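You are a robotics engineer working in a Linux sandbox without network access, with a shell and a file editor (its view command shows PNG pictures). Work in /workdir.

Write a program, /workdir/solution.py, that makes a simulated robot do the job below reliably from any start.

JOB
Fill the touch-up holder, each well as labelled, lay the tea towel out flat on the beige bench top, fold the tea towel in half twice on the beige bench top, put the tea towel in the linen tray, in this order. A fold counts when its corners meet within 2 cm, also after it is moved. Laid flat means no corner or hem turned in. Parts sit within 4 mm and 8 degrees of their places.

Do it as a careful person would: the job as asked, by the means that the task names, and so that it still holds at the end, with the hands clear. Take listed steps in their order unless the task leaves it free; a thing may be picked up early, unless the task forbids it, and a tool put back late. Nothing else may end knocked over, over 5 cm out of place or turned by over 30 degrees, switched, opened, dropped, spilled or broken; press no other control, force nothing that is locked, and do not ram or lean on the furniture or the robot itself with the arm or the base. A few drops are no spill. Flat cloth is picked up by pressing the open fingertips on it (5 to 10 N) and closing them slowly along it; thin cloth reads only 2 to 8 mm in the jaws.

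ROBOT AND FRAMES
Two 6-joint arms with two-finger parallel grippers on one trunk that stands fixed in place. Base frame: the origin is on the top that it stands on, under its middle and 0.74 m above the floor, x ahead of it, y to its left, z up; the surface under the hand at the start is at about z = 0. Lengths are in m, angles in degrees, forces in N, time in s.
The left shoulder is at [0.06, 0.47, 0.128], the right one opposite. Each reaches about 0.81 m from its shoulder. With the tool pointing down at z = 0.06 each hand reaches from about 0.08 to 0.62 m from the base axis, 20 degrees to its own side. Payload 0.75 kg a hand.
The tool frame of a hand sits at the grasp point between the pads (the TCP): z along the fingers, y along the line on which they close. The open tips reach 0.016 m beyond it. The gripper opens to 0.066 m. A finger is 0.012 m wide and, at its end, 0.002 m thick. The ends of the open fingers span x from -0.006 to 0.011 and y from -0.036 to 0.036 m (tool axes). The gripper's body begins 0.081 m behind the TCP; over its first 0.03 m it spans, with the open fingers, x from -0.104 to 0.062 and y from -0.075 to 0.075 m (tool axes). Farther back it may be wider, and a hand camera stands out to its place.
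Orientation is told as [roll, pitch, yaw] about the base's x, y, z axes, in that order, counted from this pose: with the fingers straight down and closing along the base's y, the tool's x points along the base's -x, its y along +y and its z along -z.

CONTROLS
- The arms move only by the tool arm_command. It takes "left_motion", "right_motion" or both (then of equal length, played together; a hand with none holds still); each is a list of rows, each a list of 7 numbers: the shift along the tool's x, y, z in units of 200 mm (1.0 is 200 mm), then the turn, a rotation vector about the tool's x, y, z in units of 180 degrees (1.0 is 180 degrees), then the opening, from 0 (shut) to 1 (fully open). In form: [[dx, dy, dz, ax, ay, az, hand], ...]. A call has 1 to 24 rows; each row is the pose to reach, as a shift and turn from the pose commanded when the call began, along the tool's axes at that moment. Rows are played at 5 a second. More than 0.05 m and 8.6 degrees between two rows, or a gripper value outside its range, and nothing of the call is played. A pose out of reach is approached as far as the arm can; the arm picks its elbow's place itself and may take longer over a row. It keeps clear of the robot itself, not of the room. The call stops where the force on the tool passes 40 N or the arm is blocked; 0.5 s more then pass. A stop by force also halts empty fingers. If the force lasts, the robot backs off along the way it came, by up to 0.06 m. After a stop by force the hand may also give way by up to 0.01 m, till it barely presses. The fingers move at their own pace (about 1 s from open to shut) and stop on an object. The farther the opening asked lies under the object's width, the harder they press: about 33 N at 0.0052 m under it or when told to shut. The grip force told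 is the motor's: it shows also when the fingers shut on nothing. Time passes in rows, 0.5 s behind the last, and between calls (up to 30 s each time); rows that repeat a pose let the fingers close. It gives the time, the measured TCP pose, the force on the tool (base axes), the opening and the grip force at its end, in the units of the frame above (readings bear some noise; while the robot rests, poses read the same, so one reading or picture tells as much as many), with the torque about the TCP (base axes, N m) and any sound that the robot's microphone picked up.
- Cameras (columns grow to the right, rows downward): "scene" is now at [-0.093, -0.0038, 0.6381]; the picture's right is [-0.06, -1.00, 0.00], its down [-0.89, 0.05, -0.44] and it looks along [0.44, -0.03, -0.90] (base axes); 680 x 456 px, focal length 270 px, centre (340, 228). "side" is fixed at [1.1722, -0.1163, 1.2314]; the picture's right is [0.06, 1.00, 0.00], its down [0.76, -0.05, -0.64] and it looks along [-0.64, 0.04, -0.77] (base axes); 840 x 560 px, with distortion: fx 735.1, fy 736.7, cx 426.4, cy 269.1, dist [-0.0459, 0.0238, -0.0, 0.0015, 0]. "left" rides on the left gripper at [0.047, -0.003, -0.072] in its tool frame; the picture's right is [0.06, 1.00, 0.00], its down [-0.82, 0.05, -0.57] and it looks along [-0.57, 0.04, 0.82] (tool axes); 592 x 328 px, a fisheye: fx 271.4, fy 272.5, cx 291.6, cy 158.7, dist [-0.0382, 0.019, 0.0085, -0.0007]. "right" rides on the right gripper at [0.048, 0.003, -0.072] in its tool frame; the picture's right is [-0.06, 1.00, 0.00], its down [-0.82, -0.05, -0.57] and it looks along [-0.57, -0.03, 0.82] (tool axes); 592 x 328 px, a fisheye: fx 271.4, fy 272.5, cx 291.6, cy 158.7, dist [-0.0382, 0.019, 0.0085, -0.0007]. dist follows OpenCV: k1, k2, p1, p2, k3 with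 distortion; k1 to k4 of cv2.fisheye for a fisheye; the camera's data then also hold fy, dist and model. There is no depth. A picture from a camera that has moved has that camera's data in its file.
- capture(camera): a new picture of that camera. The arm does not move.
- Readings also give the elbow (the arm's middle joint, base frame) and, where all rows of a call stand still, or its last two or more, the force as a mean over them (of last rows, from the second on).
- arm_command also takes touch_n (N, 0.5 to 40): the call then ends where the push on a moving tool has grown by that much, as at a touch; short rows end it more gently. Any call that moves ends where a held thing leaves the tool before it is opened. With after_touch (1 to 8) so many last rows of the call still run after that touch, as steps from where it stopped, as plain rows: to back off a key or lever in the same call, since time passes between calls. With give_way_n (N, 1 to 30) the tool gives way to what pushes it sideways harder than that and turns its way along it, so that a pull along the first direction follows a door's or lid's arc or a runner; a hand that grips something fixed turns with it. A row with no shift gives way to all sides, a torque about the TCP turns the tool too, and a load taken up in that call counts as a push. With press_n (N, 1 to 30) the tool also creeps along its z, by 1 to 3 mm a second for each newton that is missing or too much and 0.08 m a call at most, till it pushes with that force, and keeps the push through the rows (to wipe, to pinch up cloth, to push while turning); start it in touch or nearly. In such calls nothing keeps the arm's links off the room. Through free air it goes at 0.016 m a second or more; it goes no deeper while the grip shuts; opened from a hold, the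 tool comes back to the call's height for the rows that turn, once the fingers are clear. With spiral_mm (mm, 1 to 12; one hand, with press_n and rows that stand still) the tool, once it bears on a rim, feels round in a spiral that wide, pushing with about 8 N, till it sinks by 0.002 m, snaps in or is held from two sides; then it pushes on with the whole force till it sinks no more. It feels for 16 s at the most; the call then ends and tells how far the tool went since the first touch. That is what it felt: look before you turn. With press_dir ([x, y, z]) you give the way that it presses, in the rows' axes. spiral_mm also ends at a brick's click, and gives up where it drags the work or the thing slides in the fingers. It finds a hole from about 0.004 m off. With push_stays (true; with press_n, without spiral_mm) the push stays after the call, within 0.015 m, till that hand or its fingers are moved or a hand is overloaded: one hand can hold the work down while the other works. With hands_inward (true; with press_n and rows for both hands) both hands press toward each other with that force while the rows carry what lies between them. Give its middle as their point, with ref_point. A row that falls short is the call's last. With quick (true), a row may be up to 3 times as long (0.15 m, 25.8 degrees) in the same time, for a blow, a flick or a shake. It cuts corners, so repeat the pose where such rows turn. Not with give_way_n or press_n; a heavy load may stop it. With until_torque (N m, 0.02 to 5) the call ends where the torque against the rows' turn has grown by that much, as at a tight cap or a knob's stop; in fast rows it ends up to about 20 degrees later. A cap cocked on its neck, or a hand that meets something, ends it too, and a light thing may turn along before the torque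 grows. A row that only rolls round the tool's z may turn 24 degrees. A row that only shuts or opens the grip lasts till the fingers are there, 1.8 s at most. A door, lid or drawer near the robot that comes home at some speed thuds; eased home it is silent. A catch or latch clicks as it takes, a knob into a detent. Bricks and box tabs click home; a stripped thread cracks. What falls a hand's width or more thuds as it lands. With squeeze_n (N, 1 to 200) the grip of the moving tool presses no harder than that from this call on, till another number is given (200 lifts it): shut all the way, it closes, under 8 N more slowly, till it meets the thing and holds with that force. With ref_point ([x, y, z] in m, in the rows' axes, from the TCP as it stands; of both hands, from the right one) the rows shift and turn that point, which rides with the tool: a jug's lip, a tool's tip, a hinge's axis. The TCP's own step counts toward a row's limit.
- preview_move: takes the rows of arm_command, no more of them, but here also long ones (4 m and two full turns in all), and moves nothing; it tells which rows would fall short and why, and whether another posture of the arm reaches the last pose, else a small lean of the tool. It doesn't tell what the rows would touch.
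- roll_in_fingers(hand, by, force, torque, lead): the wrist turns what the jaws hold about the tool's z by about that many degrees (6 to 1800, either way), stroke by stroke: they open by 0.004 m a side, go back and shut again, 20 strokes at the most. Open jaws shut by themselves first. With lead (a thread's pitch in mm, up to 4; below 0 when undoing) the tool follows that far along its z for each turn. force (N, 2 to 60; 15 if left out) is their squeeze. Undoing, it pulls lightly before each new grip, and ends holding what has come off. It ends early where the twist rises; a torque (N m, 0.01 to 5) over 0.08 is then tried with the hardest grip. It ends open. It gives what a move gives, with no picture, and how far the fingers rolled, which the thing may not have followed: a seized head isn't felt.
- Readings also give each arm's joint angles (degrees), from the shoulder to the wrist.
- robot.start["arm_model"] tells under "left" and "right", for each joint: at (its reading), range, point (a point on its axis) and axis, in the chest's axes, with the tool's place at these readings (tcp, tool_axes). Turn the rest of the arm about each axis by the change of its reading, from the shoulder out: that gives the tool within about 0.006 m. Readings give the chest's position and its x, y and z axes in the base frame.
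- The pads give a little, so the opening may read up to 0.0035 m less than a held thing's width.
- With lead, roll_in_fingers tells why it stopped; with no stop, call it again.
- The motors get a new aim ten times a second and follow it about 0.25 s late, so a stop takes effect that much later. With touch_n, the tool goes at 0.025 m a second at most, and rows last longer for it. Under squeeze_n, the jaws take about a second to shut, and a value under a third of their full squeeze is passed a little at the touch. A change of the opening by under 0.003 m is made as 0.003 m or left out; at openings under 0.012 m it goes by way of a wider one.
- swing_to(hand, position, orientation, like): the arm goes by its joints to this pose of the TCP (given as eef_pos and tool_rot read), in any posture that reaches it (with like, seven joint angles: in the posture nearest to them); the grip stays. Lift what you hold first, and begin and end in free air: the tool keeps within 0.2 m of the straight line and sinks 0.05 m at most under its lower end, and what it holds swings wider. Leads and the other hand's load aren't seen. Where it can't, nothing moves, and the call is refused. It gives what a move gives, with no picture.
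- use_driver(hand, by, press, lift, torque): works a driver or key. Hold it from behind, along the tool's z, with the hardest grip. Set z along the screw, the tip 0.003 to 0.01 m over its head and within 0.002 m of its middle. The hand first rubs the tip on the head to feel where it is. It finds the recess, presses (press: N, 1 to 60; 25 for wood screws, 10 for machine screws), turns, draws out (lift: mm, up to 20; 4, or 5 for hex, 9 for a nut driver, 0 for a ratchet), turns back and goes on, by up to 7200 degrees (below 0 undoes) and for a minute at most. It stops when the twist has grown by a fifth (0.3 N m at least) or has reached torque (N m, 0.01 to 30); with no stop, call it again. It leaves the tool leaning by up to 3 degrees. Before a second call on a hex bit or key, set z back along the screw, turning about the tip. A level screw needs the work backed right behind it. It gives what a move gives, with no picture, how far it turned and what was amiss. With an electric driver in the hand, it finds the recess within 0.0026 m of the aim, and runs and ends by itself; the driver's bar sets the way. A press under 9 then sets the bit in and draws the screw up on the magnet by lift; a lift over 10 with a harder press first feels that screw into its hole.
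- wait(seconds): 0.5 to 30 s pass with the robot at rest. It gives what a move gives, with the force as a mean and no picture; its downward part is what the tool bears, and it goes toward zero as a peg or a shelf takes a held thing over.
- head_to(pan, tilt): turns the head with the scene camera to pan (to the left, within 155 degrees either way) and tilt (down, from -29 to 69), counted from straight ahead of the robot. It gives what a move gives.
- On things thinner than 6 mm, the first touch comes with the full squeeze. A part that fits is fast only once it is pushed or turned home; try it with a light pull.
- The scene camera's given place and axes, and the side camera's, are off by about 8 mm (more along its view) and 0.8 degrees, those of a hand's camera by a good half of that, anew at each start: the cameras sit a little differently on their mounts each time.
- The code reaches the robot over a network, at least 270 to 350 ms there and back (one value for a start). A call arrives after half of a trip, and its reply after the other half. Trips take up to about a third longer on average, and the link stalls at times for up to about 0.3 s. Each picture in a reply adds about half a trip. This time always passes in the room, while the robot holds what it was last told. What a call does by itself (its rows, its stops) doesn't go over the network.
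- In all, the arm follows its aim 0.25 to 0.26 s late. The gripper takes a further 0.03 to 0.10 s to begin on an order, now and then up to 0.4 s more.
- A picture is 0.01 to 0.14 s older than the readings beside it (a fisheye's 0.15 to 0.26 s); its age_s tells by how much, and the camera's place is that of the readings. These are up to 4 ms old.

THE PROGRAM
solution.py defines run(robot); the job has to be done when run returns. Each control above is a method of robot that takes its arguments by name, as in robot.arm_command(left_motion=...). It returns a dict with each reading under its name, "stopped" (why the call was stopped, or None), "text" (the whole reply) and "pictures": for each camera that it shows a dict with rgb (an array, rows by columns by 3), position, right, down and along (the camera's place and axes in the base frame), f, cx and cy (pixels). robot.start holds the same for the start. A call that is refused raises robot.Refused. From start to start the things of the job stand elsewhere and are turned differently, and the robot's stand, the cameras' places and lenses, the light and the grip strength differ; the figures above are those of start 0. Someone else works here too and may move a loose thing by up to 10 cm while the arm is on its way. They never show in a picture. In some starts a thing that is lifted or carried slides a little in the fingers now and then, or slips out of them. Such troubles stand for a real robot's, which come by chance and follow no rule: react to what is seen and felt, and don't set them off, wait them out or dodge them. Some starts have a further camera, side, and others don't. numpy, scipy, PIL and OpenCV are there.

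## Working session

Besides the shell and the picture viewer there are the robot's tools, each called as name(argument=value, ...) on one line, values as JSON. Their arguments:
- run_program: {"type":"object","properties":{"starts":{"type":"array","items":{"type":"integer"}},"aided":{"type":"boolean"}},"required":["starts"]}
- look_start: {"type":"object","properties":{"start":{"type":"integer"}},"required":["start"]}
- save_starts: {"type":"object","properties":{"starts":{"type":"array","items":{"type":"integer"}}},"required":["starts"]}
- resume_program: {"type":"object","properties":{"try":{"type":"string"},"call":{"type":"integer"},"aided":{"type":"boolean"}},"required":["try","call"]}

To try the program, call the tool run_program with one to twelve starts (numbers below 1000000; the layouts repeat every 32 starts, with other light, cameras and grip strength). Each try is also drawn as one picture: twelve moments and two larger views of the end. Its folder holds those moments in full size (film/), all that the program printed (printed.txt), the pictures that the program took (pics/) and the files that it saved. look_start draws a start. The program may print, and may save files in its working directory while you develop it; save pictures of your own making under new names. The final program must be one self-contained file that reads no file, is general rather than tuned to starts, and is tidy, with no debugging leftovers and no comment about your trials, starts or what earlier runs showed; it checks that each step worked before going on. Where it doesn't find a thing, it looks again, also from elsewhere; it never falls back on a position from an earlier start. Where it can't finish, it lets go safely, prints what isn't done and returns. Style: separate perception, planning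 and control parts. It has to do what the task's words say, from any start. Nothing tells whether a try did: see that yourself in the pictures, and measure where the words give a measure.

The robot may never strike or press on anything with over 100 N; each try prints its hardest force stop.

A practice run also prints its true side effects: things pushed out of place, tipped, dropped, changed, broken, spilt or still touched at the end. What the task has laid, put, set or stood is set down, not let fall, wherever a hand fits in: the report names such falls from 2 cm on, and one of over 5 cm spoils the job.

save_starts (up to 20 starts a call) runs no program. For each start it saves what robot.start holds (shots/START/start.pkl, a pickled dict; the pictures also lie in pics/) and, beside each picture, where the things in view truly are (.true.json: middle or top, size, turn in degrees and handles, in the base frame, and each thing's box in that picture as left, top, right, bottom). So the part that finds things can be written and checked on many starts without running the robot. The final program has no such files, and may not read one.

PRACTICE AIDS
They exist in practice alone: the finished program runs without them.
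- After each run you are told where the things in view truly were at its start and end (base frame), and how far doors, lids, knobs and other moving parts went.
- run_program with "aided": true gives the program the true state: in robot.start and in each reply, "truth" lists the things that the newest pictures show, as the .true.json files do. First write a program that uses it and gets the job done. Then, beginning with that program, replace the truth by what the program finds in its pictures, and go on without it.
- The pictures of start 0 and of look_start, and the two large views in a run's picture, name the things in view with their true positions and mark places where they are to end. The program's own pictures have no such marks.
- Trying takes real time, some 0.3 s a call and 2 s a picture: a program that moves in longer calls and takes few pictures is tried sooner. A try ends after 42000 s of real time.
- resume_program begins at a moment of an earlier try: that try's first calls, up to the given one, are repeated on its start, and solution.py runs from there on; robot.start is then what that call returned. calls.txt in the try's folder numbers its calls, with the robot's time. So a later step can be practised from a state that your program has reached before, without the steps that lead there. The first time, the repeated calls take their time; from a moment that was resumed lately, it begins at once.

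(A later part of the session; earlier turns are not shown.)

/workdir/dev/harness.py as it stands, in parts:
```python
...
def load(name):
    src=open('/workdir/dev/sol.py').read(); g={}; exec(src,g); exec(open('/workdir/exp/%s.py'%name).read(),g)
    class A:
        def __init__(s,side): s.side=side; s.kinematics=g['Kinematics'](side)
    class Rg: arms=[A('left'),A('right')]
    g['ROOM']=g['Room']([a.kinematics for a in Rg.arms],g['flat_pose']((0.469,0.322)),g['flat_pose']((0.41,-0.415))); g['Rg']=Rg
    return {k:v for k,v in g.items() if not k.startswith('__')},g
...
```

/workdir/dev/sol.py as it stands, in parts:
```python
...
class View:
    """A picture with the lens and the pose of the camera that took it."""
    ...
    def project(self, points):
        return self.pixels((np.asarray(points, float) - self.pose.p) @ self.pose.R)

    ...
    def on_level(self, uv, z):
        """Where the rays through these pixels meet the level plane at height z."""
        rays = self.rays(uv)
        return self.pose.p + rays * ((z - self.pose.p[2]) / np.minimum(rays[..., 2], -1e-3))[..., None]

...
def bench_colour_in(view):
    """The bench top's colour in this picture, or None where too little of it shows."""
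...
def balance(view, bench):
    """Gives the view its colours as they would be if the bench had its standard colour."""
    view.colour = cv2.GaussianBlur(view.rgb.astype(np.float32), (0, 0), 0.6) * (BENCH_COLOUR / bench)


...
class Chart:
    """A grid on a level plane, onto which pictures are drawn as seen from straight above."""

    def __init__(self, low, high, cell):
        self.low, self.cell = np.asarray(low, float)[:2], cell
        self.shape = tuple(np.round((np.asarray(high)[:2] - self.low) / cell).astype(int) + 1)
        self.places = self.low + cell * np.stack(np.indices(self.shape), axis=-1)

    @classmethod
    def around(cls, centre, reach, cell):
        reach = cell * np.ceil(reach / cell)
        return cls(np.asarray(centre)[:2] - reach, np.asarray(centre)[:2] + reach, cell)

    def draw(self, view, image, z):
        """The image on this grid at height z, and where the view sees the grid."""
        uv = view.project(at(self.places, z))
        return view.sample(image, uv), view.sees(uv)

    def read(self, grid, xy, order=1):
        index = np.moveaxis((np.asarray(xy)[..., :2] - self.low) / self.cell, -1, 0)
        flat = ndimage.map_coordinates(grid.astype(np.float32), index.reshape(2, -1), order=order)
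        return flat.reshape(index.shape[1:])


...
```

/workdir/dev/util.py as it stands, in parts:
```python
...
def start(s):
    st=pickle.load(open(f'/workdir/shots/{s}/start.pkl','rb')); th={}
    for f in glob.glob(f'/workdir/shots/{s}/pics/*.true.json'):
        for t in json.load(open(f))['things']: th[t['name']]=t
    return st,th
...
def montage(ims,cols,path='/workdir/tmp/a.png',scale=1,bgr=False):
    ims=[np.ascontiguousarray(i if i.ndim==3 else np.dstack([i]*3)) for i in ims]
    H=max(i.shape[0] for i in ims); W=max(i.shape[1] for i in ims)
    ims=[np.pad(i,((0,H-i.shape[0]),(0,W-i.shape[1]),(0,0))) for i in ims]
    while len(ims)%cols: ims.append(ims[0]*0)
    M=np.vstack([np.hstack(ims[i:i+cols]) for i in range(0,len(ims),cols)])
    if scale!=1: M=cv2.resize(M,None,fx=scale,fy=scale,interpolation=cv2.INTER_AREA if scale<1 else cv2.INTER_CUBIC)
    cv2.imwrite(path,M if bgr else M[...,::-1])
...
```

```bash
cd /workdir && cat src/51_fill.py; sed -n 1,153p src/21_see_holder.py
```

```text
# ======================================================================================
# The job: filling the holder
# ======================================================================================

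class Stock:
    """What is known of where the holder and the containers are."""

    def __init__(self, arms, holder, bench):
        self.arms, self.holder, self.bench = arms, holder, bench
        self.loose, self.seated, self.astray = {}, set(), set()

    def missing(self):
        return [kind for kind in KINDS if kind not in self.seated and kind not in self.loose]

    def seat(self, kind):
        return seat_in(self.holder, kind)

    def obstacles(self, without=None):
        containers = {**self.loose, **{kind: self.seat(kind) for kind in self.seated}}
        containers.pop(without, None)
        return Obstacles(self.arms, self.holder, containers)

    def on_holder(self, points):
        return (np.abs((points[..., :2] - self.holder.p[:2]) @ self.holder.R[:2, :2]) < HOLDER_HALF).all(axis=-1)

    def on_bench(self, points):
        xy = points[..., :2]
        off_robot = (length(xy) > 0.06) & (length(xy - self.arms[0].shoulder[:2]) > 0.10)
        return ~self.on_holder(xy) & off_robot & ((xy < self.bench) & (xy > [-0.09, -0.26])).all(axis=-1)

    def hide_seated(self, view):
        block(view, [part for kind in self.seated for part in container_parts(kind, self.seat(kind))])

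    def find(self, view, centre=np.zeros(2), reach=1.0):
        """The containers that a view shows within reach of a place; those gone astray may lie anywhere."""
        def within(area):
            return lambda points: area(points) & (length(points[..., :2] - centre[:2]) < reach)

        self.hide_seated(view)
        candidates = []
        for kind in set(KINDS) - self.seated:
            candidates += container_candidates(view, kind, within(self.on_bench), 0.0, kind in self.astray)
            if kind in self.astray:
                candidates += container_candidates(view, kind, within(self.on_holder), HOLDER_TOP, True)
        return best_candidates(candidates)

    def survey(self, view):
        """Starts afresh from a picture of the head camera."""
        seen = holder_in_overview(view, self.seated) or self.holder
        if length(seen.p - self.holder.p) > 0.003 or length(turn_between(seen.R, self.holder.R)) > 0.04:
            self.holder = seen
        found = self.find(view)
        for kind, (pose, score) in found.items(): log('survey', kind.name, pose.p, '%.2f' % score, 'stands' if stands(pose) else np.degrees(heading(pose.R[:, 2])))  # dev
        self.loose = {kind: pose for kind, (pose, score) in found.items() if score > 0.35}

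    def update_near(self, view, point):
        """Notes the containers that a hand camera shows near a point; returns their kinds."""
        noted = set()
        for kind, (pose, score) in self.find(view, point, 0.14).items():
            as_known = kind in self.loose and length(pose.p - self.loose[kind].p) < 0.015
            if as_known or score > 0.5:
                fit = refine_resting(view, kind, pose)
                log('  near', kind.name, fit.pose.p, '%.2f %.2f' % (score, fit.share), as_known, 'stands' if stands(pose) else np.degrees(heading(fit.pose.R[:, 2])))  # dev
                if fit.share > (0.4 if as_known else 0.55):
                    self.loose[kind] = fit.pose
                    noted.add(kind)
        return noted

    def track_holder(self, view):
        """Corrects the holder's pose from a hand camera's picture; false if it is not about where it was."""
        self.hide_seated(view)
        camera = camera_against_holder(view, self.holder, [0.002, 0.002, 0.0007, 0.003, 0.003, 0.008],
                                       (5, 3, 2, 1.5), share=0.55)
        show_edges('holder', view)  # dev
        if camera is not None:
            R = view.pose.R @ camera.R.T
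            self.holder = Pose(view.pose.p - R @ camera.p, R)
        return camera is not None


class Filling:
    """Puts the containers into their wells with the left hand."""

    SEARCH_SPOTS = np.array([(0.25, 0.45), (0.45, 0.52), (0.25, 0.28), (0.06, 0.26), (0.10, 0.10), (0.30, 0.08)])
    TRIES = 6

    def __init__(self, rig, holder, bench):
        self.rig, self.arm, self.kinematics = rig, rig.left, rig.left.kinematics
        self.stock = Stock([arm.kinematics for arm in rig.arms], holder, bench)
        self.kind = self.held = None

    def run(self):
        failures = dict.fromkeys(KINDS, 0)
        self.look_round()
        while any(failures[kind] < self.TRIES for kind in self.stock.loose):
            kind = self.next_kind(failures)
            try:
                self.handle(kind)
            except Trouble as trouble:
                log('TROUBLE', trouble, DEV.get('truth', {}).get(kind.name))  # dev
                failures[kind] += 1
                self.stock.astray.add(kind)
                self.empty_hand()
                self.look_round()
        park(self.rig, self.arm)
        left_out = [kind.name for kind in KINDS if kind not in self.stock.seated]
        if left_out:
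            raise Trouble("not in the holder: " + ", ".join(left_out))

    def handle(self, kind):
        """Takes a container to its well or, if it lies, to where it can stand."""
        self.look_at(kind)
        standing = stands(self.stock.loose[kind])
        self.take(kind)
        if standing:
            setting = self.carry_to_well()
            self.insert(setting.pose.R)
            self.let_go(setting.gap)
            self.check_seated(kind)
        else:
            self.set_aside()
            raise Trouble(f"the {kind.name} has to be taken anew")

    # Finding and choosing

    def look_round(self):
        """Surveys the bench with the head camera, and with the hand's camera while containers are missing."""
        park(self.rig, self.arm)
        view = self.rig.overview()
        dump('survey', dict(view=view_state(view), holder=tuple(self.stock.holder), bench=self.stock.bench, truth=DEV.get('truth')))  # dev
        self.stock.survey(view)
        self.stock.astray.update(self.stock.missing())
        for spot in at(self.SEARCH_SPOTS, 0.0):
            if self.stock.missing():
                for pose in calibration_poses(self.kinematics, spot, 1):
                    self.cross_to(pose, gap=FULL_GAP)
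                    self.stock.update_near(self.rig.look(self.arm), spot)

    def plan(self, kind):
        obstacles, container = self.stock.obstacles(without=kind), self.stock.loose[kind]
        if stands(container):
            return plan_grasp(self.kinematics, obstacles, kind, container, self.stock.seat(kind))
        return plan_righting(self.kinematics, obstacles, kind, container)

    def next_kind(self, failures):
        """The lowest container that the hand has room to take."""
        rooms = {}
        for kind in sorted(self.stock.loose, key=lambda kind: (failures[kind] // 2, kind.height)):
            if failures[kind] < self.TRIES:
                grasp = self.plan(kind)
                room = grasp.clearance if grasp else -1.0
                if room > 0.007:
                    return kind
                rooms[kind] = room - 0.005 * failures[kind]
        return max(rooms, key=rooms.get)

    # Taking and leaving a container

    def cross_to(self, goal, **options):
        load = container_parts(self.kind, self.held) if self.kind else []
        points = np.vstack([hand_skin(round(max(self.arm.gap, options.get("gap", 0.0)), 3))] + load)
        route = plan_crossing(self.kinematics, self.stock.obstacles(), points, self.arm.pose, goal)
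        if self.rig.move(self.arm, *route, rest=1, **options):
            raise Trouble("the arm was stopped on its way")
        self.rig.regain_command(self.arm)

    def look_at(self, kind):
        """Looks at the container from above, and again while it is not where it was thought to be."""
        for _ in range(3):
            grasp, before = self.plan(kind), self.stock.loose[kind]
            if grasp is None:
                raise Trouble(f"the {kind.name} is out of reach")
            self.cross_to(raised(grasp.pose, 0.16), gap=FULL_GAP)
            if kind not in self.stock.update_near(self.rig.look(self.arm), before.p):
                break
            if length(self.stock.loose[kind].p - before.p) < 0.015:
                return
        raise Trouble(f"the {kind.name} is not where it was")

    def take(self, kind):
        rig, arm, known = self.rig, self.arm, self.stock.loose[kind]
        grasp = self.plan(kind)
        if grasp is None or grasp.clearance < 0.0:
            raise Trouble(f"there is no room to take the {kind.name}")
        log('TAKE', kind.name, grasp.pose.p, 'clearance %.3f' % grasp.clearance, np.degrees(turn_between(FINGERS_DOWN, grasp.pose.R)).round())  # dev
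        top = np.vstack(container_parts(kind, known))[:, 2].max()
        over = raised(grasp.pose, top + TIP_LENGTH + 0.014)
        if length(turn_between(arm.aim.R, over.R)) > 0.5:
            self.cross_to(raised(over, 0.16))
        rig.move(arm, raised(over, max(arm.aim.p[2], over.p[2] + 0.025)), gap=grasp.gap)
        rig.move(arm, over, speed=0.1)
        view = rig.look(arm)
        container, score = search_near(view, coloured_like(view, kind), kind, known, 0.005, 0.001)
        container, share, _ = refine_resting(view, kind, container)
        log('  over', (container.p - known.p) * 1000, '%.2f %.2f' % (score, share)); show_edges('over', view)  # dev
        if score < 0.25:
            raise Trouble(f"the {kind.name} is not where it was")
        goal = compose(container, relative(known, grasp.pose))
        rig.home_in(arm, raised(goal, over.p[2] - 0.008), speed=0.06)
        rig.home_in(arm, goal, touch_n=9)
        log('  at grasp', (arm.pose.p - goal.p) * 1000)  # dev
        if arm.pose.p[2] > goal.p[2] + 0.008:
            raise Trouble(f"the fingers met something on the way to the {kind.name}")
        rig.grip([arm], 0.0, squeeze_n=200)
        held = relative(arm.pose, container)
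        self.check_grip(kind)
        self.kind, self.held = kind, Pose(held.p * [1, 0, 1], held.R)
        del self.stock.loose[kind]
        rig.shift(arm, 0.045 * UP, speed=0.12, rest=1)
        self.look_in_hand()

    def check_grip(self, kind):
        if not -0.005 < self.arm.gap - 2 * kind.radius < 0.003:
            self.kind = None
            raise Trouble(f"the {kind.name} is not in the fingers")

    def look_in_hand(self):
        """Notes how the container now sits in the fingers; returns the picture."""
        view = self.rig.look(self.arm)
        self.check_grip(self.kind)
        self.held = find_held(view, self.kind, self.arm.pose, self.held) or self.held
        block(view, container_parts(self.kind, compose(self.arm.pose, self.held)))
        return view

    def let_go(self, gap):
        self.rig.grip([self.arm], gap)
        self.kind = None
        self.rig.shift(self.arm, 0.085 * UP, speed=0.1, rest=1)

    def set_aside(self):
        """Leaves the held container on a free part of the bench."""
        setting = plan_setting_aside(self.kinematics, self.stock.obstacles(), self.kind, self.held)
        if setting is None:
            raise Trouble(f"there is no place for the {self.kind.name}")
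        goal = setting.pose
        self.cross_to(raised(goal, goal.p[2] + 0.07))
        self.rig.move(self.arm, raised(goal, goal.p[2] + 0.03), speed=0.1)
        self.rig.home_in(self.arm, raised(goal, goal.p[2] - 0.015), touch_n=4)
        self.let_go(setting.gap)

    def empty_hand(self):
        if self.kind is not None and self.arm.gap > 0.01:
            self.set_aside()
        elif self.arm.told_gap == 0:
            self.let_go(min(self.arm.gap + 0.012, FULL_GAP))
        self.kind = None

    # Setting a container into its well

    def carry_to_well(self):
        """Brings the container over its well; returns the plan for setting it."""
        stock, kind = self.stock, self.kind
        for _ in range(3):
            setting = plan_setting(self.kinematics, stock.obstacles(), kind, self.held, stock.seat(kind).p)
            if setting is None:
                raise Trouble(f"the well of the {kind.name} is out of reach")
            self.cross_to(raised(setting.pose, setting.pose.p[2] + 0.07))
            if stock.track_holder(self.look_in_hand()):
                return setting
            park(self.rig, self.arm)
            stock.survey(self.rig.overview())
            stock.loose.pop(kind, None)
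        raise Trouble("the holder is not where it was")

    def hover(self, R, height, shift=0.0):
        """The tool pose that holds the container over its well, its bottom at a height over the holder."""
        return tool_for(self.held, placed(self.stock.holder, at(WELLS[self.kind], HOLDER_TOP + height)) + shift, R)

    def offset(self):
        """Where the container's bottom is from the middle of its well's mouth."""
        return compose(self.arm.pose, self.held).p - placed(self.stock.holder, at(WELLS[self.kind], HOLDER_TOP))

    def line_up(self, R):
        """Brings the bottom to just over the well, always by the same approach so that the joints trail alike."""
        aside = 0.006 * at(left_of(direction(self.kinematics.azimuth(self.arm.pose.p))), 0.0)
        shift, height = np.zeros(3), 0.012
        for attempt in range(5):
            self.rig.move(self.arm, self.hover(R, 0.05, shift + aside), self.hover(R, 0.025, shift),
                          self.hover(R, height, shift), speed=0.08, rest=1)
            if attempt == 0 and not self.stock.track_holder(self.look_in_hand()):
                raise Trouble("the holder is not where it was")
            offset = self.offset()
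            log('  line', (offset * 1000).round(1))  # dev
            if length(offset[:2]) < 0.0008 + 0.0002 * attempt:
                break
            shift, height = shift - 0.7 / (1 + 0.4 * attempt) * (offset - height * UP), 0.007

    def insert(self, R):
        rig, arm = self.rig, self.arm
        depth = HOLDER_TOP - WELL_FLOOR
        for attempt in range(4):
            self.line_up(R)
            rig.shift(arm, -(self.offset()[2] + depth + 0.006) * UP, touch_n=7)
            log('  down', (self.offset() * 1000).round(1), arm.force)  # dev
            if attempt and self.offset()[2] > -0.0015:
                rig.grip([arm], 0.0, rows=2, press_n=6, spiral_mm=2, press_dir=(-UP @ arm.command.R).tolist())
                log('  spiral', (self.offset() * 1000).round(1), arm.force)  # dev
            for _ in range(2):
                if 0.005 - depth < self.offset()[2] < -0.0015:
                    rig.home_in(arm, self.hover(R, -depth - 0.006), touch_n=12)
                    log('  on down', (self.offset() * 1000).round(1), arm.force)  # dev
            self.check_grip(self.kind)
            if self.offset()[2] < 0.009 - depth:
                return
            rig.shift(arm, 0.06 * UP, speed=0.08)
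            rig.regain_command(arm)
        raise Trouble(f"the {self.kind.name} does not go into its well")

    def check_seated(self, kind):
        """Looks whether the container fits the floor of its well better than the holder's top."""
        view, seat = self.rig.look(self.arm), self.stock.seat(kind)
        fit = coloured_like(view, kind)
        inside, on_top = (search_near(view, fit, kind, raised(seat, z), 0.004, 0.001)[1] for z in (seat.p[2], HOLDER_TOP))
        log('  seated %.2f %.2f' % (inside, on_top))  # dev
        if inside < max(0.25, 0.8 * on_top):
            raise Trouble(f"the {kind.name} is not in its well")
        self.stock.seated.add(kind)


# ======================================================================================
# Perception: the holder
# ======================================================================================

Kind = namedtuple("Kind", "name radius height bottle colour hue_tolerance light")

# In the order of the holder's wells, row by row; each well's label has its container's colour.
KINDS = [
    Kind("cleaner bottle", 0.0200, 0.105, True, (70, 138, 76), 0.075, (0.35, 1.4)),
    Kind("swab tube", 0.0135, 0.085, False, (70, 98, 142), 0.085, (0.40, 1.4)),
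    Kind("cavity paint pot", 0.0180, 0.060, False, (220, 210, 180), 0.024, (0.50, 1.3)),
    Kind("primer pot", 0.0160, 0.060, False, (138, 134, 121), 0.028, (0.45, 1.2)),
    Kind("thinner bottle", 0.0145, 0.080, True, (112, 72, 46), 0.050, (0.35, 1.3)),
    Kind("polish jar", 0.0190, 0.055, False, (212, 170, 54), 0.070, (0.35, 1.3)),
    Kind("grease pot", 0.0125, 0.055, False, (172, 62, 50), 0.075, (0.35, 1.3)),
    Kind("brush tube", 0.0115, 0.085, False, (208, 114, 48), 0.065, (0.45, 1.3)),
    Kind("sanding paste pot", 0.0170, 0.056, False, (122, 70, 140), 0.090, (0.35, 1.3)),
]
HOLDER_HALF = np.array([0.094, 0.090])
HOLDER_TOP = 0.032
WELL_FLOOR = 0.006
WELL_PLAY = 0.0007
LABEL_HALF = np.array([0.00575, 0.0253])
WELLS = {kind: np.array([-0.005 + 0.061 * (i // 3 - 1), 0.060 * (i % 3 - 1)]) for i, kind in enumerate(KINDS)}
LABELS = {kind: well + [0.029, 0.0] for kind, well in WELLS.items()}


def holder_parts(holder):
    return [placed(holder, box(HOLDER_HALF[0] * np.array([-1, 1]), HOLDER_HALF[1] * np.array([-1, 1]),
                               (0.0, HOLDER_TOP)))]


def holder_look(xy):
    """The colours of the holder's top and of the bench round it, at places in the holder's frame."""
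    look = np.where((np.abs(xy) < HOLDER_HALF).all(-1)[..., None], 62.0, BENCH_COLOUR)
    for kind in KINDS:
        look[length(xy - WELLS[kind]) < kind.radius] = 18.0
        look[(np.abs(xy - LABELS[kind]) < LABEL_HALF).all(-1)] = 0.75 * np.array(kind.colour) + 30
    return look.astype(np.float32)


def holder_features(colours):
    light = colours.mean(axis=-1)
    r, g, b = np.moveaxis(colours / (light[..., None] + 60), -1, 0)
    return np.stack([np.tanh((light - 90) / 25), 0.8 * np.tanh((light - 38) / 14),
                     2.5 * (r - g), 2.5 * (b - g)], axis=-1).astype(np.float32)


def search_holder(view, centre, reach, yaws, cell):
    """The holder's rough pose within reach of a place, and how well the picture bears it out."""
    stamp = Chart.around((0, 0), 0.145, cell)
    chart = Chart.around(centre, reach + 0.145, cell)
    colours, seen = chart.draw(view, view.colour, HOLDER_TOP)
    features, seen = holder_features(colours), seen.astype(np.float32)
    best = (-np.inf, None)
    for yaw in yaws:
        local = stamp.places @ about_z(yaw)[:2, :2]
        inside = (np.abs(local) < HOLDER_HALF + 0.022).all(-1)
        look = holder_features(cv2.GaussianBlur(holder_look(local), (0, 0), 0.5))
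        mean = look[inside].mean(axis=0)
        weights = (look - mean) * inside[..., None]
        agreement = cv2.matchTemplate((features - mean) * seen[..., None], weights, cv2.TM_CCORR)
        possible = cv2.matchTemplate(seen, (weights ** 2).sum(axis=-1), cv2.TM_CCORR)
        score = agreement / (possible + 0.15 * (weights ** 2).sum())
        index = np.unravel_index(score.argmax(), score.shape)
        if score[index] > best[0]:
            best = (score[index], flat_pose(chart.low + cell * np.array(index) - stamp.low, yaw))
    return best[1], best[0]


def holder_edges(eye):
    """Edge points on the holder's top, with the directions in which it gets brighter there."""
    points, brighter = [], []
    for kind in KINDS:
        rim = direction(np.arange(24) * np.pi / 12)
        points.append(WELLS[kind] + rim * (kind.radius + WELL_PLAY))
        brighter.append(rim)
    frames = [(LABELS[kind], LABEL_HALF, -1.0, (8, 2)) for kind in KINDS] + [(np.zeros(2), HOLDER_HALF, 1.0, (24, 24))]
    for centre, half, sign, counts in frames:
        for axis, side in itertools.product((0, 1), (-1, 1)):
            if sign > 0 and side * eye[axis] > half[axis] - 0.005:
                continue
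            out = side * np.eye(2)[axis]
            along = np.linspace(-0.85, 0.85, counts[axis] + 2)[1:-1, None] * half * np.eye(2)[1 - axis]
            points.append(centre + out * half + along)
            brighter.append(np.tile(sign * out, (len(along), 1)))
    return at(np.vstack(points), HOLDER_TOP), at(np.vstack(brighter), 0.0)


def camera_against_holder(view, holder, spread, reaches, share=0.7):
    """The camera's pose in the holder's frame from the holder's edges, or None if too few of them fit.

    spread says how far the view's pose may be off: three shifts and three turns about the holder.
    """
    camera = relative(holder, view.pose)
    points, brighter = holder_edges(camera.p)
    along = np.cross(UP, brighter)
    shown = view.sees(view.project(placed(holder, points)))
    pivot = points[shown].mean(axis=0) if shown.any() else HOLDER_TOP * UP

    def edges(error):
        pose = pivoted(camera, pivot, error)
        uv, ahead, out = (view.pixels((p - pose.p) @ pose.R)
                          for p in (points, points + 0.001 * along, points + 0.001 * brighter))
        normals = left_of(unit(ahead - uv))
        return uv, normals * np.sign((normals * (out - uv)).sum(1))[:, None]

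    error, fits = fit_edges(view, np.sqrt(view.colour.max(axis=2)), edges, spread, reaches, 0.35)
    hold = np.linalg.eigvalsh(brighter[fits, :2].T @ brighter[fits, :2])[0]
    log('  holder fit', (error[:3] * 1000).round(1), np.degrees(error[3:]).round(2), 'fits', fits.sum(), 'of', shown.sum(), 'hold %.1f' % hold)  # dev
    DEV['edges'] = (edges(error)[0], fits)  # dev
    return pivoted(camera, pivot, error) if hold > 5 and fits.sum() > share * shown.sum() else None


def holder_seen_from(view, camera):
    """The holder's pose on the bench, given the view's camera in the holder's frame."""
    R = view.pose.R @ camera.R.T
    top = view.pose.p + R @ (HOLDER_TOP * UP - camera.p)
    return flat_pose(view.on_level(view.project(top), HOLDER_TOP), heading(R[:, 0]))


Sighting = namedtuple("Sighting", "kinematics read joints mount camera")
JOINT_SPREAD = np.radians([1.0, 1.0, 1.0, 2.5, 1.5, 1.5])
MOUNT_SPREAD = np.array([0.0006] * 3 + [0.007] * 3)


def solve_calibration(sightings, holder):
    """The holder's pose, and each arm's joint errors and camera mount, that best explain the sightings."""
    mounts = {sighting.kinematics: sighting.mount for sighting in sightings}
    top = HOLDER_TOP * UP

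    def unpack(x):
        pose = flat_pose(holder.p[:2] + 0.1 * x[:2], heading(holder.R[:, 0]) + 0.3 * x[2])
        return pose, {kinematics: (own[:6] * JOINT_SPREAD, pivoted(mount, FINGERTIP, own[6:] * MOUNT_SPREAD))
                      for (kinematics, mount), own in zip(mounts.items(), x[3:].reshape(-1, 12))}

    def misses(x):
        pose, arms = unpack(x)
        parts = [x]
        for kinematics, read, joints, _, seen in sightings:
            errors, mount = arms[kinematics]
            camera = relative(pose, compose(kinematics.shifted(read, joints, errors), mount))
            coarse = (length(seen.p) / 0.25) ** 2
            miss = np.append(((top - camera.p) @ camera.R - (top - seen.p) @ seen.R) / [0.0005, 0.0005, 0.001],
                             turn_between(camera.R, seen.R) / 0.004) / coarse
            parts.append(miss / (1 + (miss / 3) ** 2) ** 0.25)
        return np.concatenate(parts)

    x = least_squares(misses, np.zeros(3 + 12 * len(mounts))).x
    log('  calibration', len(sightings), 'rms', np.sqrt((misses(x)[len(x):].reshape(-1, 6) ** 2).mean(1)).round(1))  # dev
    return unpack(x)
```

```bash
cd /workdir && cat shots/0/pics/000_scene.true.json | python3 -c "
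import json,sys
d=json.load(sys.stdin)
for t in d['things']:
    if t['name'] in('tea towel','linen tray','touch-up holder') or 'bench' in t['name']: print(json.dumps(t))
print([t['name'] for t in d['things']])
"; ls runs; ls shots/0 shots/0/pics; cat dev/sm.py
```

```text
{"name": "tea towel", "centre": [0.434, -0.061, 0.021], "corners": [[0.314, -0.132, 0.01], [0.432, -0.151, 0.018], [0.562, -0.065, 0.009], [0.45, 0.058, 0.014]], "top_z": 0.068, "own_corners": [[0.446, -0.108, 0.002], [0.314, -0.132, 0.01], [0.495, 0.01, 0.03], [0.559, -0.116, 0.001]], "lies_open": 0.22, "box": [302, 126, 374, 192]}
{"name": "beige bench top", "top": [0.26, -0.02, 0.0], "size": [1.39, 0.68], "yaw": 90.0}
{"name": "touch-up holder", "centre": [0.475, 0.32, 0.016], "size": [0.18, 0.188, 0.032], "yaw": 90.0, "tilt": 0, "foot_top_z": [0.0, 0.032], "box": [172, 122, 248, 180]}
{"name": "linen tray", "centre": [0.41, -0.415, 0.015], "size": [0.24, 0.3, 0.03], "yaw": 90.0, "tilt": 0, "foot_top_z": [0.0, 0.03], "box": [413, 120, 519, 207]}
['cleaner bottle', 'swab tube', 'cavity paint pot', 'primer pot', 'thinner bottle', 'polish jar', 'grease pot', 'brush tube', 'sanding paste pot', 'tea towel', 'beige bench top', 'tray', 'touch-up holder', 'linen tray']
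003_start0
004_start1
004_start3
004_start6
005_start14
006_start0
007_start0
008_start0
009_start0
009_start20
009_start7
010_start0
011_start20
011_start7
012_start12
013_start12
014_start0
014_start12
015_start0
015_start1
015_start2
015_start3
015_start4
015_start5
016_start0
016_start3
017_start3
018_start0
019_start0
020_start0
021_start0
022_start0
023_start0
024_start0
025_start0
026_start0
027_start0
028_start0
029_start0
030_start0
031_start0
032_start0
033_start0
034_start0
035_start0
036_start0
037_start0
038_start0
039_start0
040_start0
041_start0
042_start0
043_start0
044_start0
045_start0
046_start0
047_start0
048_start0
shots/0:
pics
start.pkl

shots/0/pics:
000_left.json
000_left.png
000_left.true.json
000_right.json
000_right.png
000_right.true.json
000_scene.json
000_scene.png
000_scene.true.json
000_side.json
000_side.png
000_side.true.json
import sys,glob,cv2,numpy as np
sys.path.insert(0,'/workdir/dev')
from util import montage
# usage: sm.py run cols scale side|hand [filters]
ims=[]; run=sys.argv[1] if sys.argv[1]!='last' else sorted(glob.glob('/workdir/runs/*'))[-1].split('/')[-1]
for f in sorted(glob.glob(f'/workdir/runs/{run}/v*.jpg')):
    if len(sys.argv)>5 and not any(k in f.split('/')[-1] for k in sys.argv[5:]): continue
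    im=cv2.imread(f); side=im.shape[:2]==(440,550)
    if side!=(sys.argv[4]!='hand'): continue
    if side: im=im[110:380,130:440] if sys.argv[4]=='side' else im[40:420,20:440]
    im=np.clip(im*1.3,0,255).astype(np.uint8); cv2.putText(im,f.split('/')[-1][:-4],(3,16),0,0.5,(0,255,255),1); ims.append(im)
montage(ims,int(sys.argv[2]),bgr=True,scale=float(sys.argv[3]))
```

```bash
cd /workdir && cat > dev/t_init.py <<'EOF'
from util import *
ims=[]
for s in range(0,32,2):
    st,th=start(s); v=View(st['pictures']['scene']); b=bench_colour_in(v); balance(v,b)
    t=th['tea towel']; c=np.array(t['centre'][:2]); ch=Chart.around(c,0.17,0.001); col,seen=ch.draw(v,v.colour,0.01)
    im=np.clip(col,0,255).astype(np.uint8).copy()
    for i,p in enumerate(t['own_corners']):
        q=v.on_level(v.project(np.array(p)),0.01)[:2]
        cv2.circle(im,tuple(int(x) for x in ((q-ch.low)/ch.cell)[::-1]),4,[(255,0,0),(0,255,0),(255,255,0),(255,0,255)][i],1)
    im=im[::-1,::-1].copy(); cv2.putText(im,'%d %.2f %.2f'%(s,*c),(3,14),0,0.5,(255,255,255),1); ims.append(im)
montage(ims,4,scale=0.85)
for s in range(32):
    st,th=start(s); t=th['tea towel']; print(s,t['centre'],th['beige bench top']['top'],t['top_z'],[[round(x,3) for x in np.array(p)-np.r_[t['centre'][:2],0]] for p in t['own_corners']], 'side' in st['pictures'])
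EOF
cd dev && python3 t_init.py | sed 's/np.float64//g'; grep -l "e11\|third" ../runs/*/log.txt
```

```text
0 [0.434, -0.061, 0.021] [0.26, -0.02, 0.0] 0.068 [[(0.012), (-0.047), (0.002)], [(-0.12), (-0.071), (0.01)], [(0.061), (0.071), (0.03)], [(0.125), (-0.055), (0.001)]] True
1 [0.381, -0.07, 0.023] [0.26, -0.07, 0.0] 0.076 [[(0.002), (-0.047), (0.001)], [(-0.114), (-0.072), (0.011)], [(0.053), (0.033), (0.022)], [(0.12), (-0.049), (0.001)]] True
2 [0.38, -0.105, 0.023] [0.26, -0.07, 0.0] 0.076 [[(-0.012), (-0.026), (0.001)], [(-0.121), (-0.06), (0.023)], [(-0.004), (0.054), (0.001)], [(0.067), (-0.038), (0.018)]] True
3 [0.422, -0.061, 0.026] [0.21, -0.07, 0.0] 0.082 [[(-0.008), (-0.02), (0.001)], [(-0.111), (-0.079), (0.027)], [(-0.031), (0.067), (0.001)], [(0.118), (0.027), (0.001)]] True
4 [0.357, -0.031, 0.021] [0.21, -0.02, 0.0] 0.06 [[(-0.009), (-0.044), (0.001)], [(-0.083), (-0.106), (0.011)], [(0.017), (0.06), (0.001)], [(0.122), (-0.026), (0.004)]] True
5 [0.433, -0.066, 0.023] [0.26, -0.07, 0.0] 0.07 [[(-0.01), (-0.05), (0.001)], [(-0.111), (-0.077), (0.014)], [(0.003), (0.033), (0.001)], [(0.123), (-0.036), (0.005)]] True
6 [0.348, -0.089, 0.021] [0.21, -0.12, 0.0] 0.064 [[(-0.013), (-0.072), (0.001)], [(-0.13), (-0.071), (0.018)], [(0.024), (0.071), (0.001)], [(0.109), (-0.05), (0.005)]] True
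7 [0.472, -0.051, 0.021] [0.26, -0.07, 0.0] 0.062 [[(-0.013), (-0.06), (0.001)], [(-0.126), (-0.076), (0.012)], [(0.045), (0.089), (0.001)], [(0.113), (-0.041), (0.008)]] True
8 [0.323, -0.058, 0.024] [0.21, -0.12, 0.0] 0.072 [[(-0.014), (-0.026), (0.001)], [(-0.132), (-0.04), (0.014)], [(0.036), (0.079), (0.001)], [(0.09), (-0.068), (0.001)]] True
9 [0.454, -0.046, 0.021] [0.26, -0.07, 0.0] 0.061 [[(-0.046), (-0.028), (0.001)], [(-0.131), (-0.047), (0.008)], [(0.048), (0.059), (0.001)], [(0.094), (-0.072), (0.001)]] True
10 [0.447, -0.029, 0.022] [0.26, -0.07, 0.0] 0.071 [[(-0.021), (-0.041), (0.001)], [(-0.132), (-0.054), (0.014)], [(0.024), (0.064), (0.001)], [(0.109), (-0.054), (0.002)]] True
11 [0.39, -0.061, 0.024] [0.26, -0.07, 0.0] 0.081 [[(-0.027), (-0.032), (0.001)], [(-0.085), (-0.101), (0.017)], [(0.0), (0.076), (0.001)], [(0.122), (0.022), (0.002)]] True
12 [0.449, -0.078, 0.023] [0.26, -0.07, 0.0] 0.074 [[(-0.003), (-0.025), (0.001)], [(-0.119), (-0.046), (0.013)], [(0.039), (0.069), (0.001)], [(0.106), (-0.07), (0.001)]] True
13 [0.357, -0.1, 0.024] [0.26, -0.07, 0.0] 0.077 [[(-0.036), (-0.04), (0.001)], [(-0.076), (-0.124), (0.026)], [(-0.019), (0.066), (0.001)], [(0.119), (0.031), (0.001)]] True
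14 [0.368, -0.026, 0.021] [0.26, -0.02, 0.0] 0.064 [[(0.001), (-0.046), (0.01)], [(-0.077), (-0.12), (0.012)], [(-0.011), (0.077), (0.001)], [(0.133), (0.006), (0.013)]] True
15 [0.358, -0.075, 0.023] [0.26, -0.07, 0.0] 0.07 [[(-0.054), (-0.01), (0.001)], [(-0.123), (-0.04), (0.011)], [(0.08), (0.059), (0.001)], [(0.094), (-0.087), (0.004)]] True
16 [0.388, -0.096, 0.021] [0.26, -0.07, 0.0] 0.061 [[(0.004), (-0.031), (0.001)], [(-0.076), (-0.121), (0.013)], [(-0.007), (0.056), (0.001)], [(0.12), (0.022), (0.02)]] True
17 [0.367, -0.067, 0.024] [0.26, -0.07, 0.0] 0.067 [[(-0.024), (-0.049), (0.001)], [(-0.131), (-0.065), (0.009)], [(0.016), (0.066), (0.001)], [(0.123), (-0.059), (0.002)]] True
18 [0.348, -0.139, 0.023] [0.21, -0.12, 0.0] 0.076 [[(-0.021), (-0.042), (0.001)], [(-0.134), (-0.051), (0.013)], [(0.069), (0.061), (0.03)], [(0.11), (-0.087), (0.002)]] True
19 [0.373, -0.113, 0.021] [0.21, -0.12, 0.0] 0.054 [[(-0.008), (-0.045), (0.001)], [(-0.102), (-0.099), (0.015)], [(-0.007), (0.075), (0.001)], [(0.097), (-0.012), (0.003)]] True
20 [0.412, -0.126, 0.024] [0.26, -0.12, 0.0] 0.075 [[(-0.001), (-0.021), (0.001)], [(-0.085), (-0.102), (0.012)], [(0.021), (0.051), (0.001)], [(0.117), (-0.013), (0.001)]] True
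21 [0.449, -0.028, 0.021] [0.26, -0.07, 0.0] 0.064 [[(-0.002), (-0.036), (0.001)], [(-0.087), (-0.115), (0.012)], [(0.025), (0.086), (0.001)], [(0.132), (0.014), (0.006)]] True
22 [0.339, -0.054, 0.026] [0.26, -0.07, 0.0] 0.075 [[(-0.01), (-0.027), (0.001)], [(-0.11), (-0.064), (0.013)], [(-0.004), (0.075), (0.001)], [(0.128), (-0.04), (0.006)]] True
23 [0.436, -0.105, 0.023] [0.26, -0.07, 0.0] 0.071 [[(0.0), (-0.052), (0.001)], [(-0.098), (-0.094), (0.011)], [(0.026), (0.089), (0.004)], [(0.114), (-0.054), (0.001)]] True
24 [0.44, -0.042, 0.021] [0.26, -0.07, 0.0] 0.068 [[(-0.013), (-0.027), (0.002)], [(-0.095), (-0.107), (0.007)], [(0.003), (0.094), (0.001)], [(0.078), (-0.017), (0.028)]] True
25 [0.437, -0.105, 0.022] [0.26, -0.12, 0.0] 0.065 [[(-0.006), (-0.037), (0.001)], [(-0.105), (-0.088), (0.015)], [(0.04), (0.102), (0.001)], [(0.1), (-0.04), (0.001)]] True
26 [0.388, -0.059, 0.024] [0.26, -0.07, 0.0] 0.074 [[(-0.012), (-0.03), (0.001)], [(-0.107), (-0.093), (0.01)], [(0.034), (0.093), (0.04)], [(0.116), (-0.018), (0.001)]] True
27 [0.429, -0.059, 0.02] [0.26, -0.07, 0.0] 0.061 [[(-0.042), (-0.025), (0.001)], [(-0.136), (-0.083), (0.019)], [(0.039), (0.074), (0.001)], [(0.078), (0.002), (0.035)]] True
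28 [0.375, -0.023, 0.021] [0.21, -0.07, 0.0] 0.059 [[(-0.007), (-0.041), (0.001)], [(-0.093), (-0.094), (0.011)], [(0.007), (0.058), (0.001)], [(0.115), (-0.035), (0.005)]] True
29 [0.379, -0.087, 0.025] [0.26, -0.07, 0.0] 0.072 [[(0.001), (-0.044), (0.005)], [(-0.104), (-0.073), (0.021)], [(0.025), (0.048), (0.001)], [(0.124), (-0.037), (0.002)]] True
30 [0.44, -0.073, 0.023] [0.26, -0.07, 0.0] 0.074 [[(0.01), (-0.03), (0.001)], [(-0.071), (-0.116), (0.012)], [(0.019), (0.09), (0.009)], [(0.115), (0.011), (0.001)]] True
31 [0.405, -0.064, 0.023] [0.26, -0.07, 0.0] 0.069 [[(-0.029), (-0.024), (0.001)], [(-0.087), (-0.106), (0.013)], [(0.009), (0.073), (0.001)], [(0.07), (-0.021), (0.014)]] True
../runs/024_start0/log.txt
```

View /workdir/tmp/a.png

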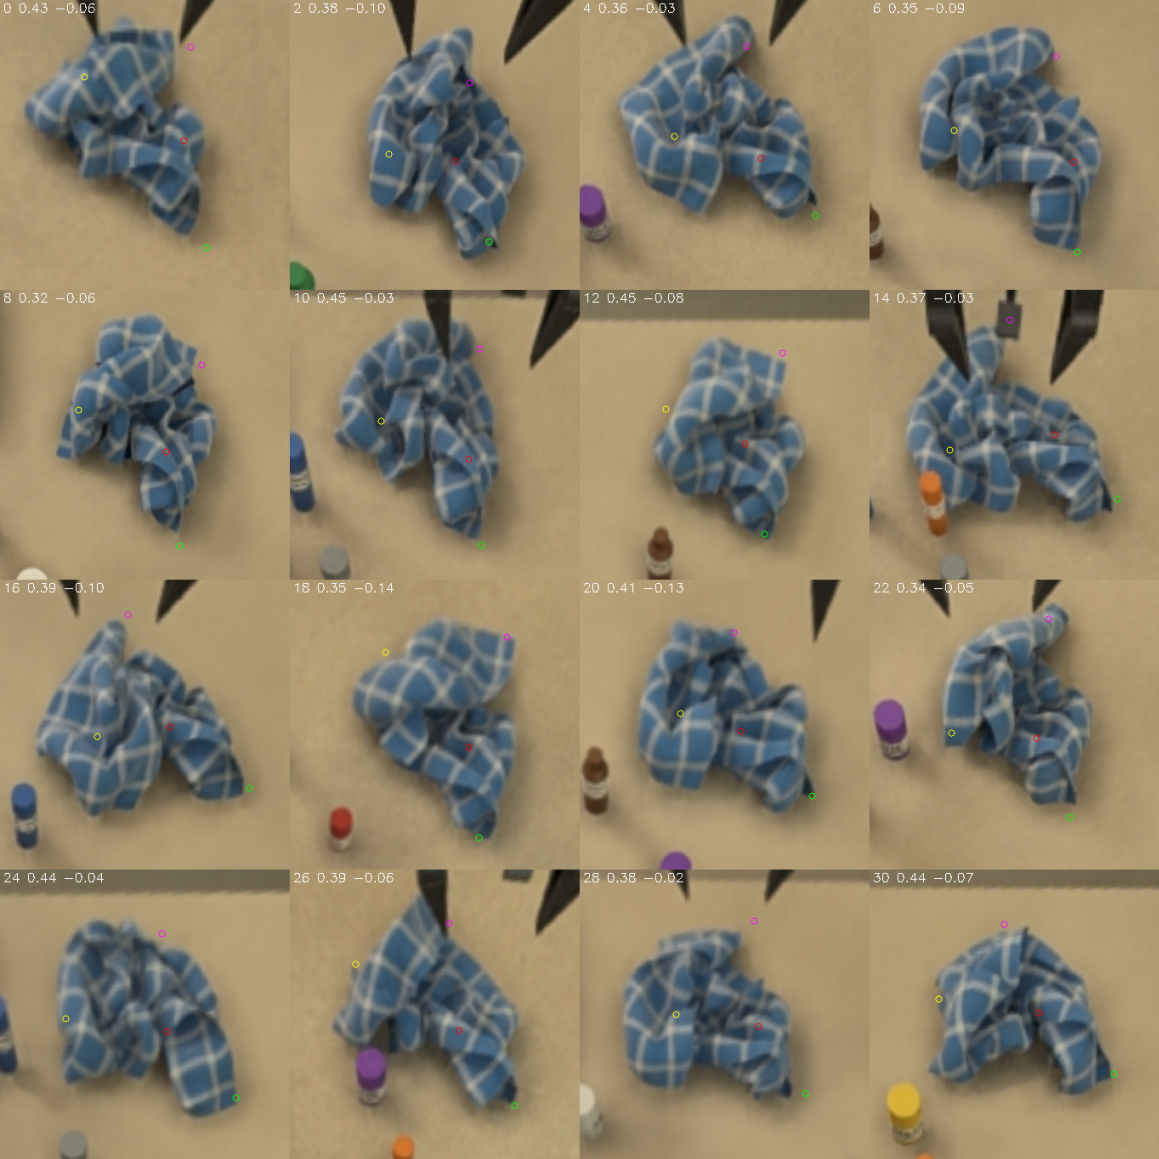

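```bash
cd /workdir && cut -c1-260 runs/024_start0/log.txt | grep -v "stopped in row"; ls runs/024_start0 | head -40; python3 dev/sm.py 024_start0 4 1.1 side; cp tmp/a.png tmp/b.png
```

```text
[2 0]    pinch plan right [ 0.3332 -0.129 ] dev/lean/flip [0. 0. 0.]
[8 443]    pinched right tipz [2.6 2.5] gap 0.0018 0.0018 off [-3. -0.] corner 1 in hand [ 18.   0. -10.]
[10 448] hang [[0.313, -0.048, 0.304], [0.31, -0.088, 0.535], [0.327, -0.025, 0.191], [0.314, 0.021, 0.095]] open 0.14 top 0.566 sides [0.234 0.35  0.107 0.22 ] diag [0.116 0.453]
[11 450]    SHORT right hand out of reach, approached as far as the arm can row 2 (row 2: the arm is stretched; short by 0.008 m and 0.0 degrees)
[13 452] shaken [[0.305, -0.057, 0.335], [0.305, -0.098, 0.568], [0.309, -0.077, 0.219], [0.312, 0.0, 0.126]] open 0.15 top 0.598 sides [0.237 0.35  0.121 0.217] diag [0.118 0.453]
[16 459] dragged [[0.295, -0.096, 0.019], [0.307, -0.269, 0.177], [0.312, -0.038, 0.001], [0.307, 0.135, 0.002]] open 0.28 top 0.191 sides [0.235 0.29  0.173 0.232] diag [0.063 0.44 ]
[17 459]    pinch plan left [0.2933 0.1073] dev/lean/flip [0. 0. 0.]
[23 480]    pinched left tipz [-0.9 -0.8] gap 0.0032 0.0029 off [-3.  3.] corner 3 in hand [ 35. -15.   7.]
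[40 503]    pull [0.36  0.37  0.378 0.387 0.398 0.408 0.417 0.428 0.438 0.449 0.458 0.467 0.477 0.486 0.494] [11.  11.3 12.7 13.5 13.2 13.2 13.8 13.  12.9 12.  12.3 13.5 14.  14.7 16.9]
[41 503] taut [[0.357, -0.117, 0.125], [0.373, -0.315, 0.337], [0.321, 0.036, 0.159], [0.364, 0.234, 0.31]] open 0.22 top 0.35 sides [0.291 0.397 0.253 0.397] diag [0.161 0.55 ]
[44 508] shaken [[0.349, -0.118, 0.128], [0.371, -0.317, 0.338], [0.316, 0.036, 0.163], [0.361, 0.235, 0.312]] open 0.22 top 0.352 sides [0.29  0.398 0.253 0.398] diag [0.161 0.553]
[46 513] laid [[0.407, -0.121, 0.001], [0.203, -0.302, 0.048], [0.357, 0.048, 0.001], [0.199, 0.225, 0.02]] open 0.52 top 0.059 sides [0.277 0.385 0.238 0.404] diag [0.176 0.528]
[49 518]    pinch plan right [ 0.3803 -0.096 ] dev/lean/flip [  0.   0. 180.]
[55 532]    pinched right tipz [3.4 3. ] gap 0.0019 0.0018 off [-4. -5.] corner 0 in hand [-29.  -0. -11.]
[56 532] third [[0.405, -0.105, 0.021], [0.181, -0.264, 0.001], [0.361, 0.061, 0.001], [0.198, 0.226, 0.021]] open 0.55 top 0.046 sides [0.275 0.372 0.233 0.39 ] diag [0.173 0.491]
[59 539] pair [[0.358, -0.187, 0.351], [0.376, -0.176, 0.087], [0.363, 0.076, 0.113], [0.358, 0.09, 0.312]] open 0.21 top 0.354 sides [0.265 0.254 0.2   0.28 ] diag [0.355 0.349]
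[72 556]    pull [0.233 0.244 0.254 0.264 0.274 0.285 0.295 0.304 0.314 0.325 0.333 0.342 0.349] [18.5 18.1 17.3 17.4 17.7 16.4 16.1 17.3 17.1 16.6 18.4 19.8 21.9]
[73 556] taut [[0.358, -0.248, 0.355], [0.337, -0.222, 0.114], [0.338, 0.128, 0.12], [0.364, 0.146, 0.31]] open 0.17 top 0.356 sides [0.243 0.35  0.193 0.397] diag [0.444 0.418]
[76 561] shaken [[0.357, -0.251, 0.357], [0.337, -0.217, 0.106], [0.33, 0.112, 0.123], [0.359, 0.147, 0.311]] open 0.14 top 0.358 sides [0.254 0.33  0.193 0.401] diag [0.433 0.418]
[80 575] laid [[0.155, -0.219, 0.031], [0.379, -0.288, 0.001], [0.366, 0.146, 0.001], [0.177, 0.132, 0.018]] open 0.73 top 0.031 sides [0.236 0.434 0.19  0.352] diag [0.423 0.466]
[85 591] end [[0.161, -0.206, 0.008], [0.395, -0.287, 0.001], [0.354, 0.145, 0.001], [0.185, 0.102, 0.006]] open 0.78 top 0.031 sides [0.248 0.434 0.174 0.309] diag [0.401 0.442]
cal.pkl
calls.txt
d0002_h0.pkl
film
film.png
log.txt
pics
printed.txt
solution.py
v0010_hang.jpg
v0013_shaken.jpg
v0016_dragged.jpg
v0041_taut.jpg
v0044_shaken.jpg
v0046_laid.jpg
v0056_third.jpg
v0059_pair.jpg
v0073_taut.jpg
v0076_shaken.jpg
v0080_laid.jpg
v0085_end.jpg
```

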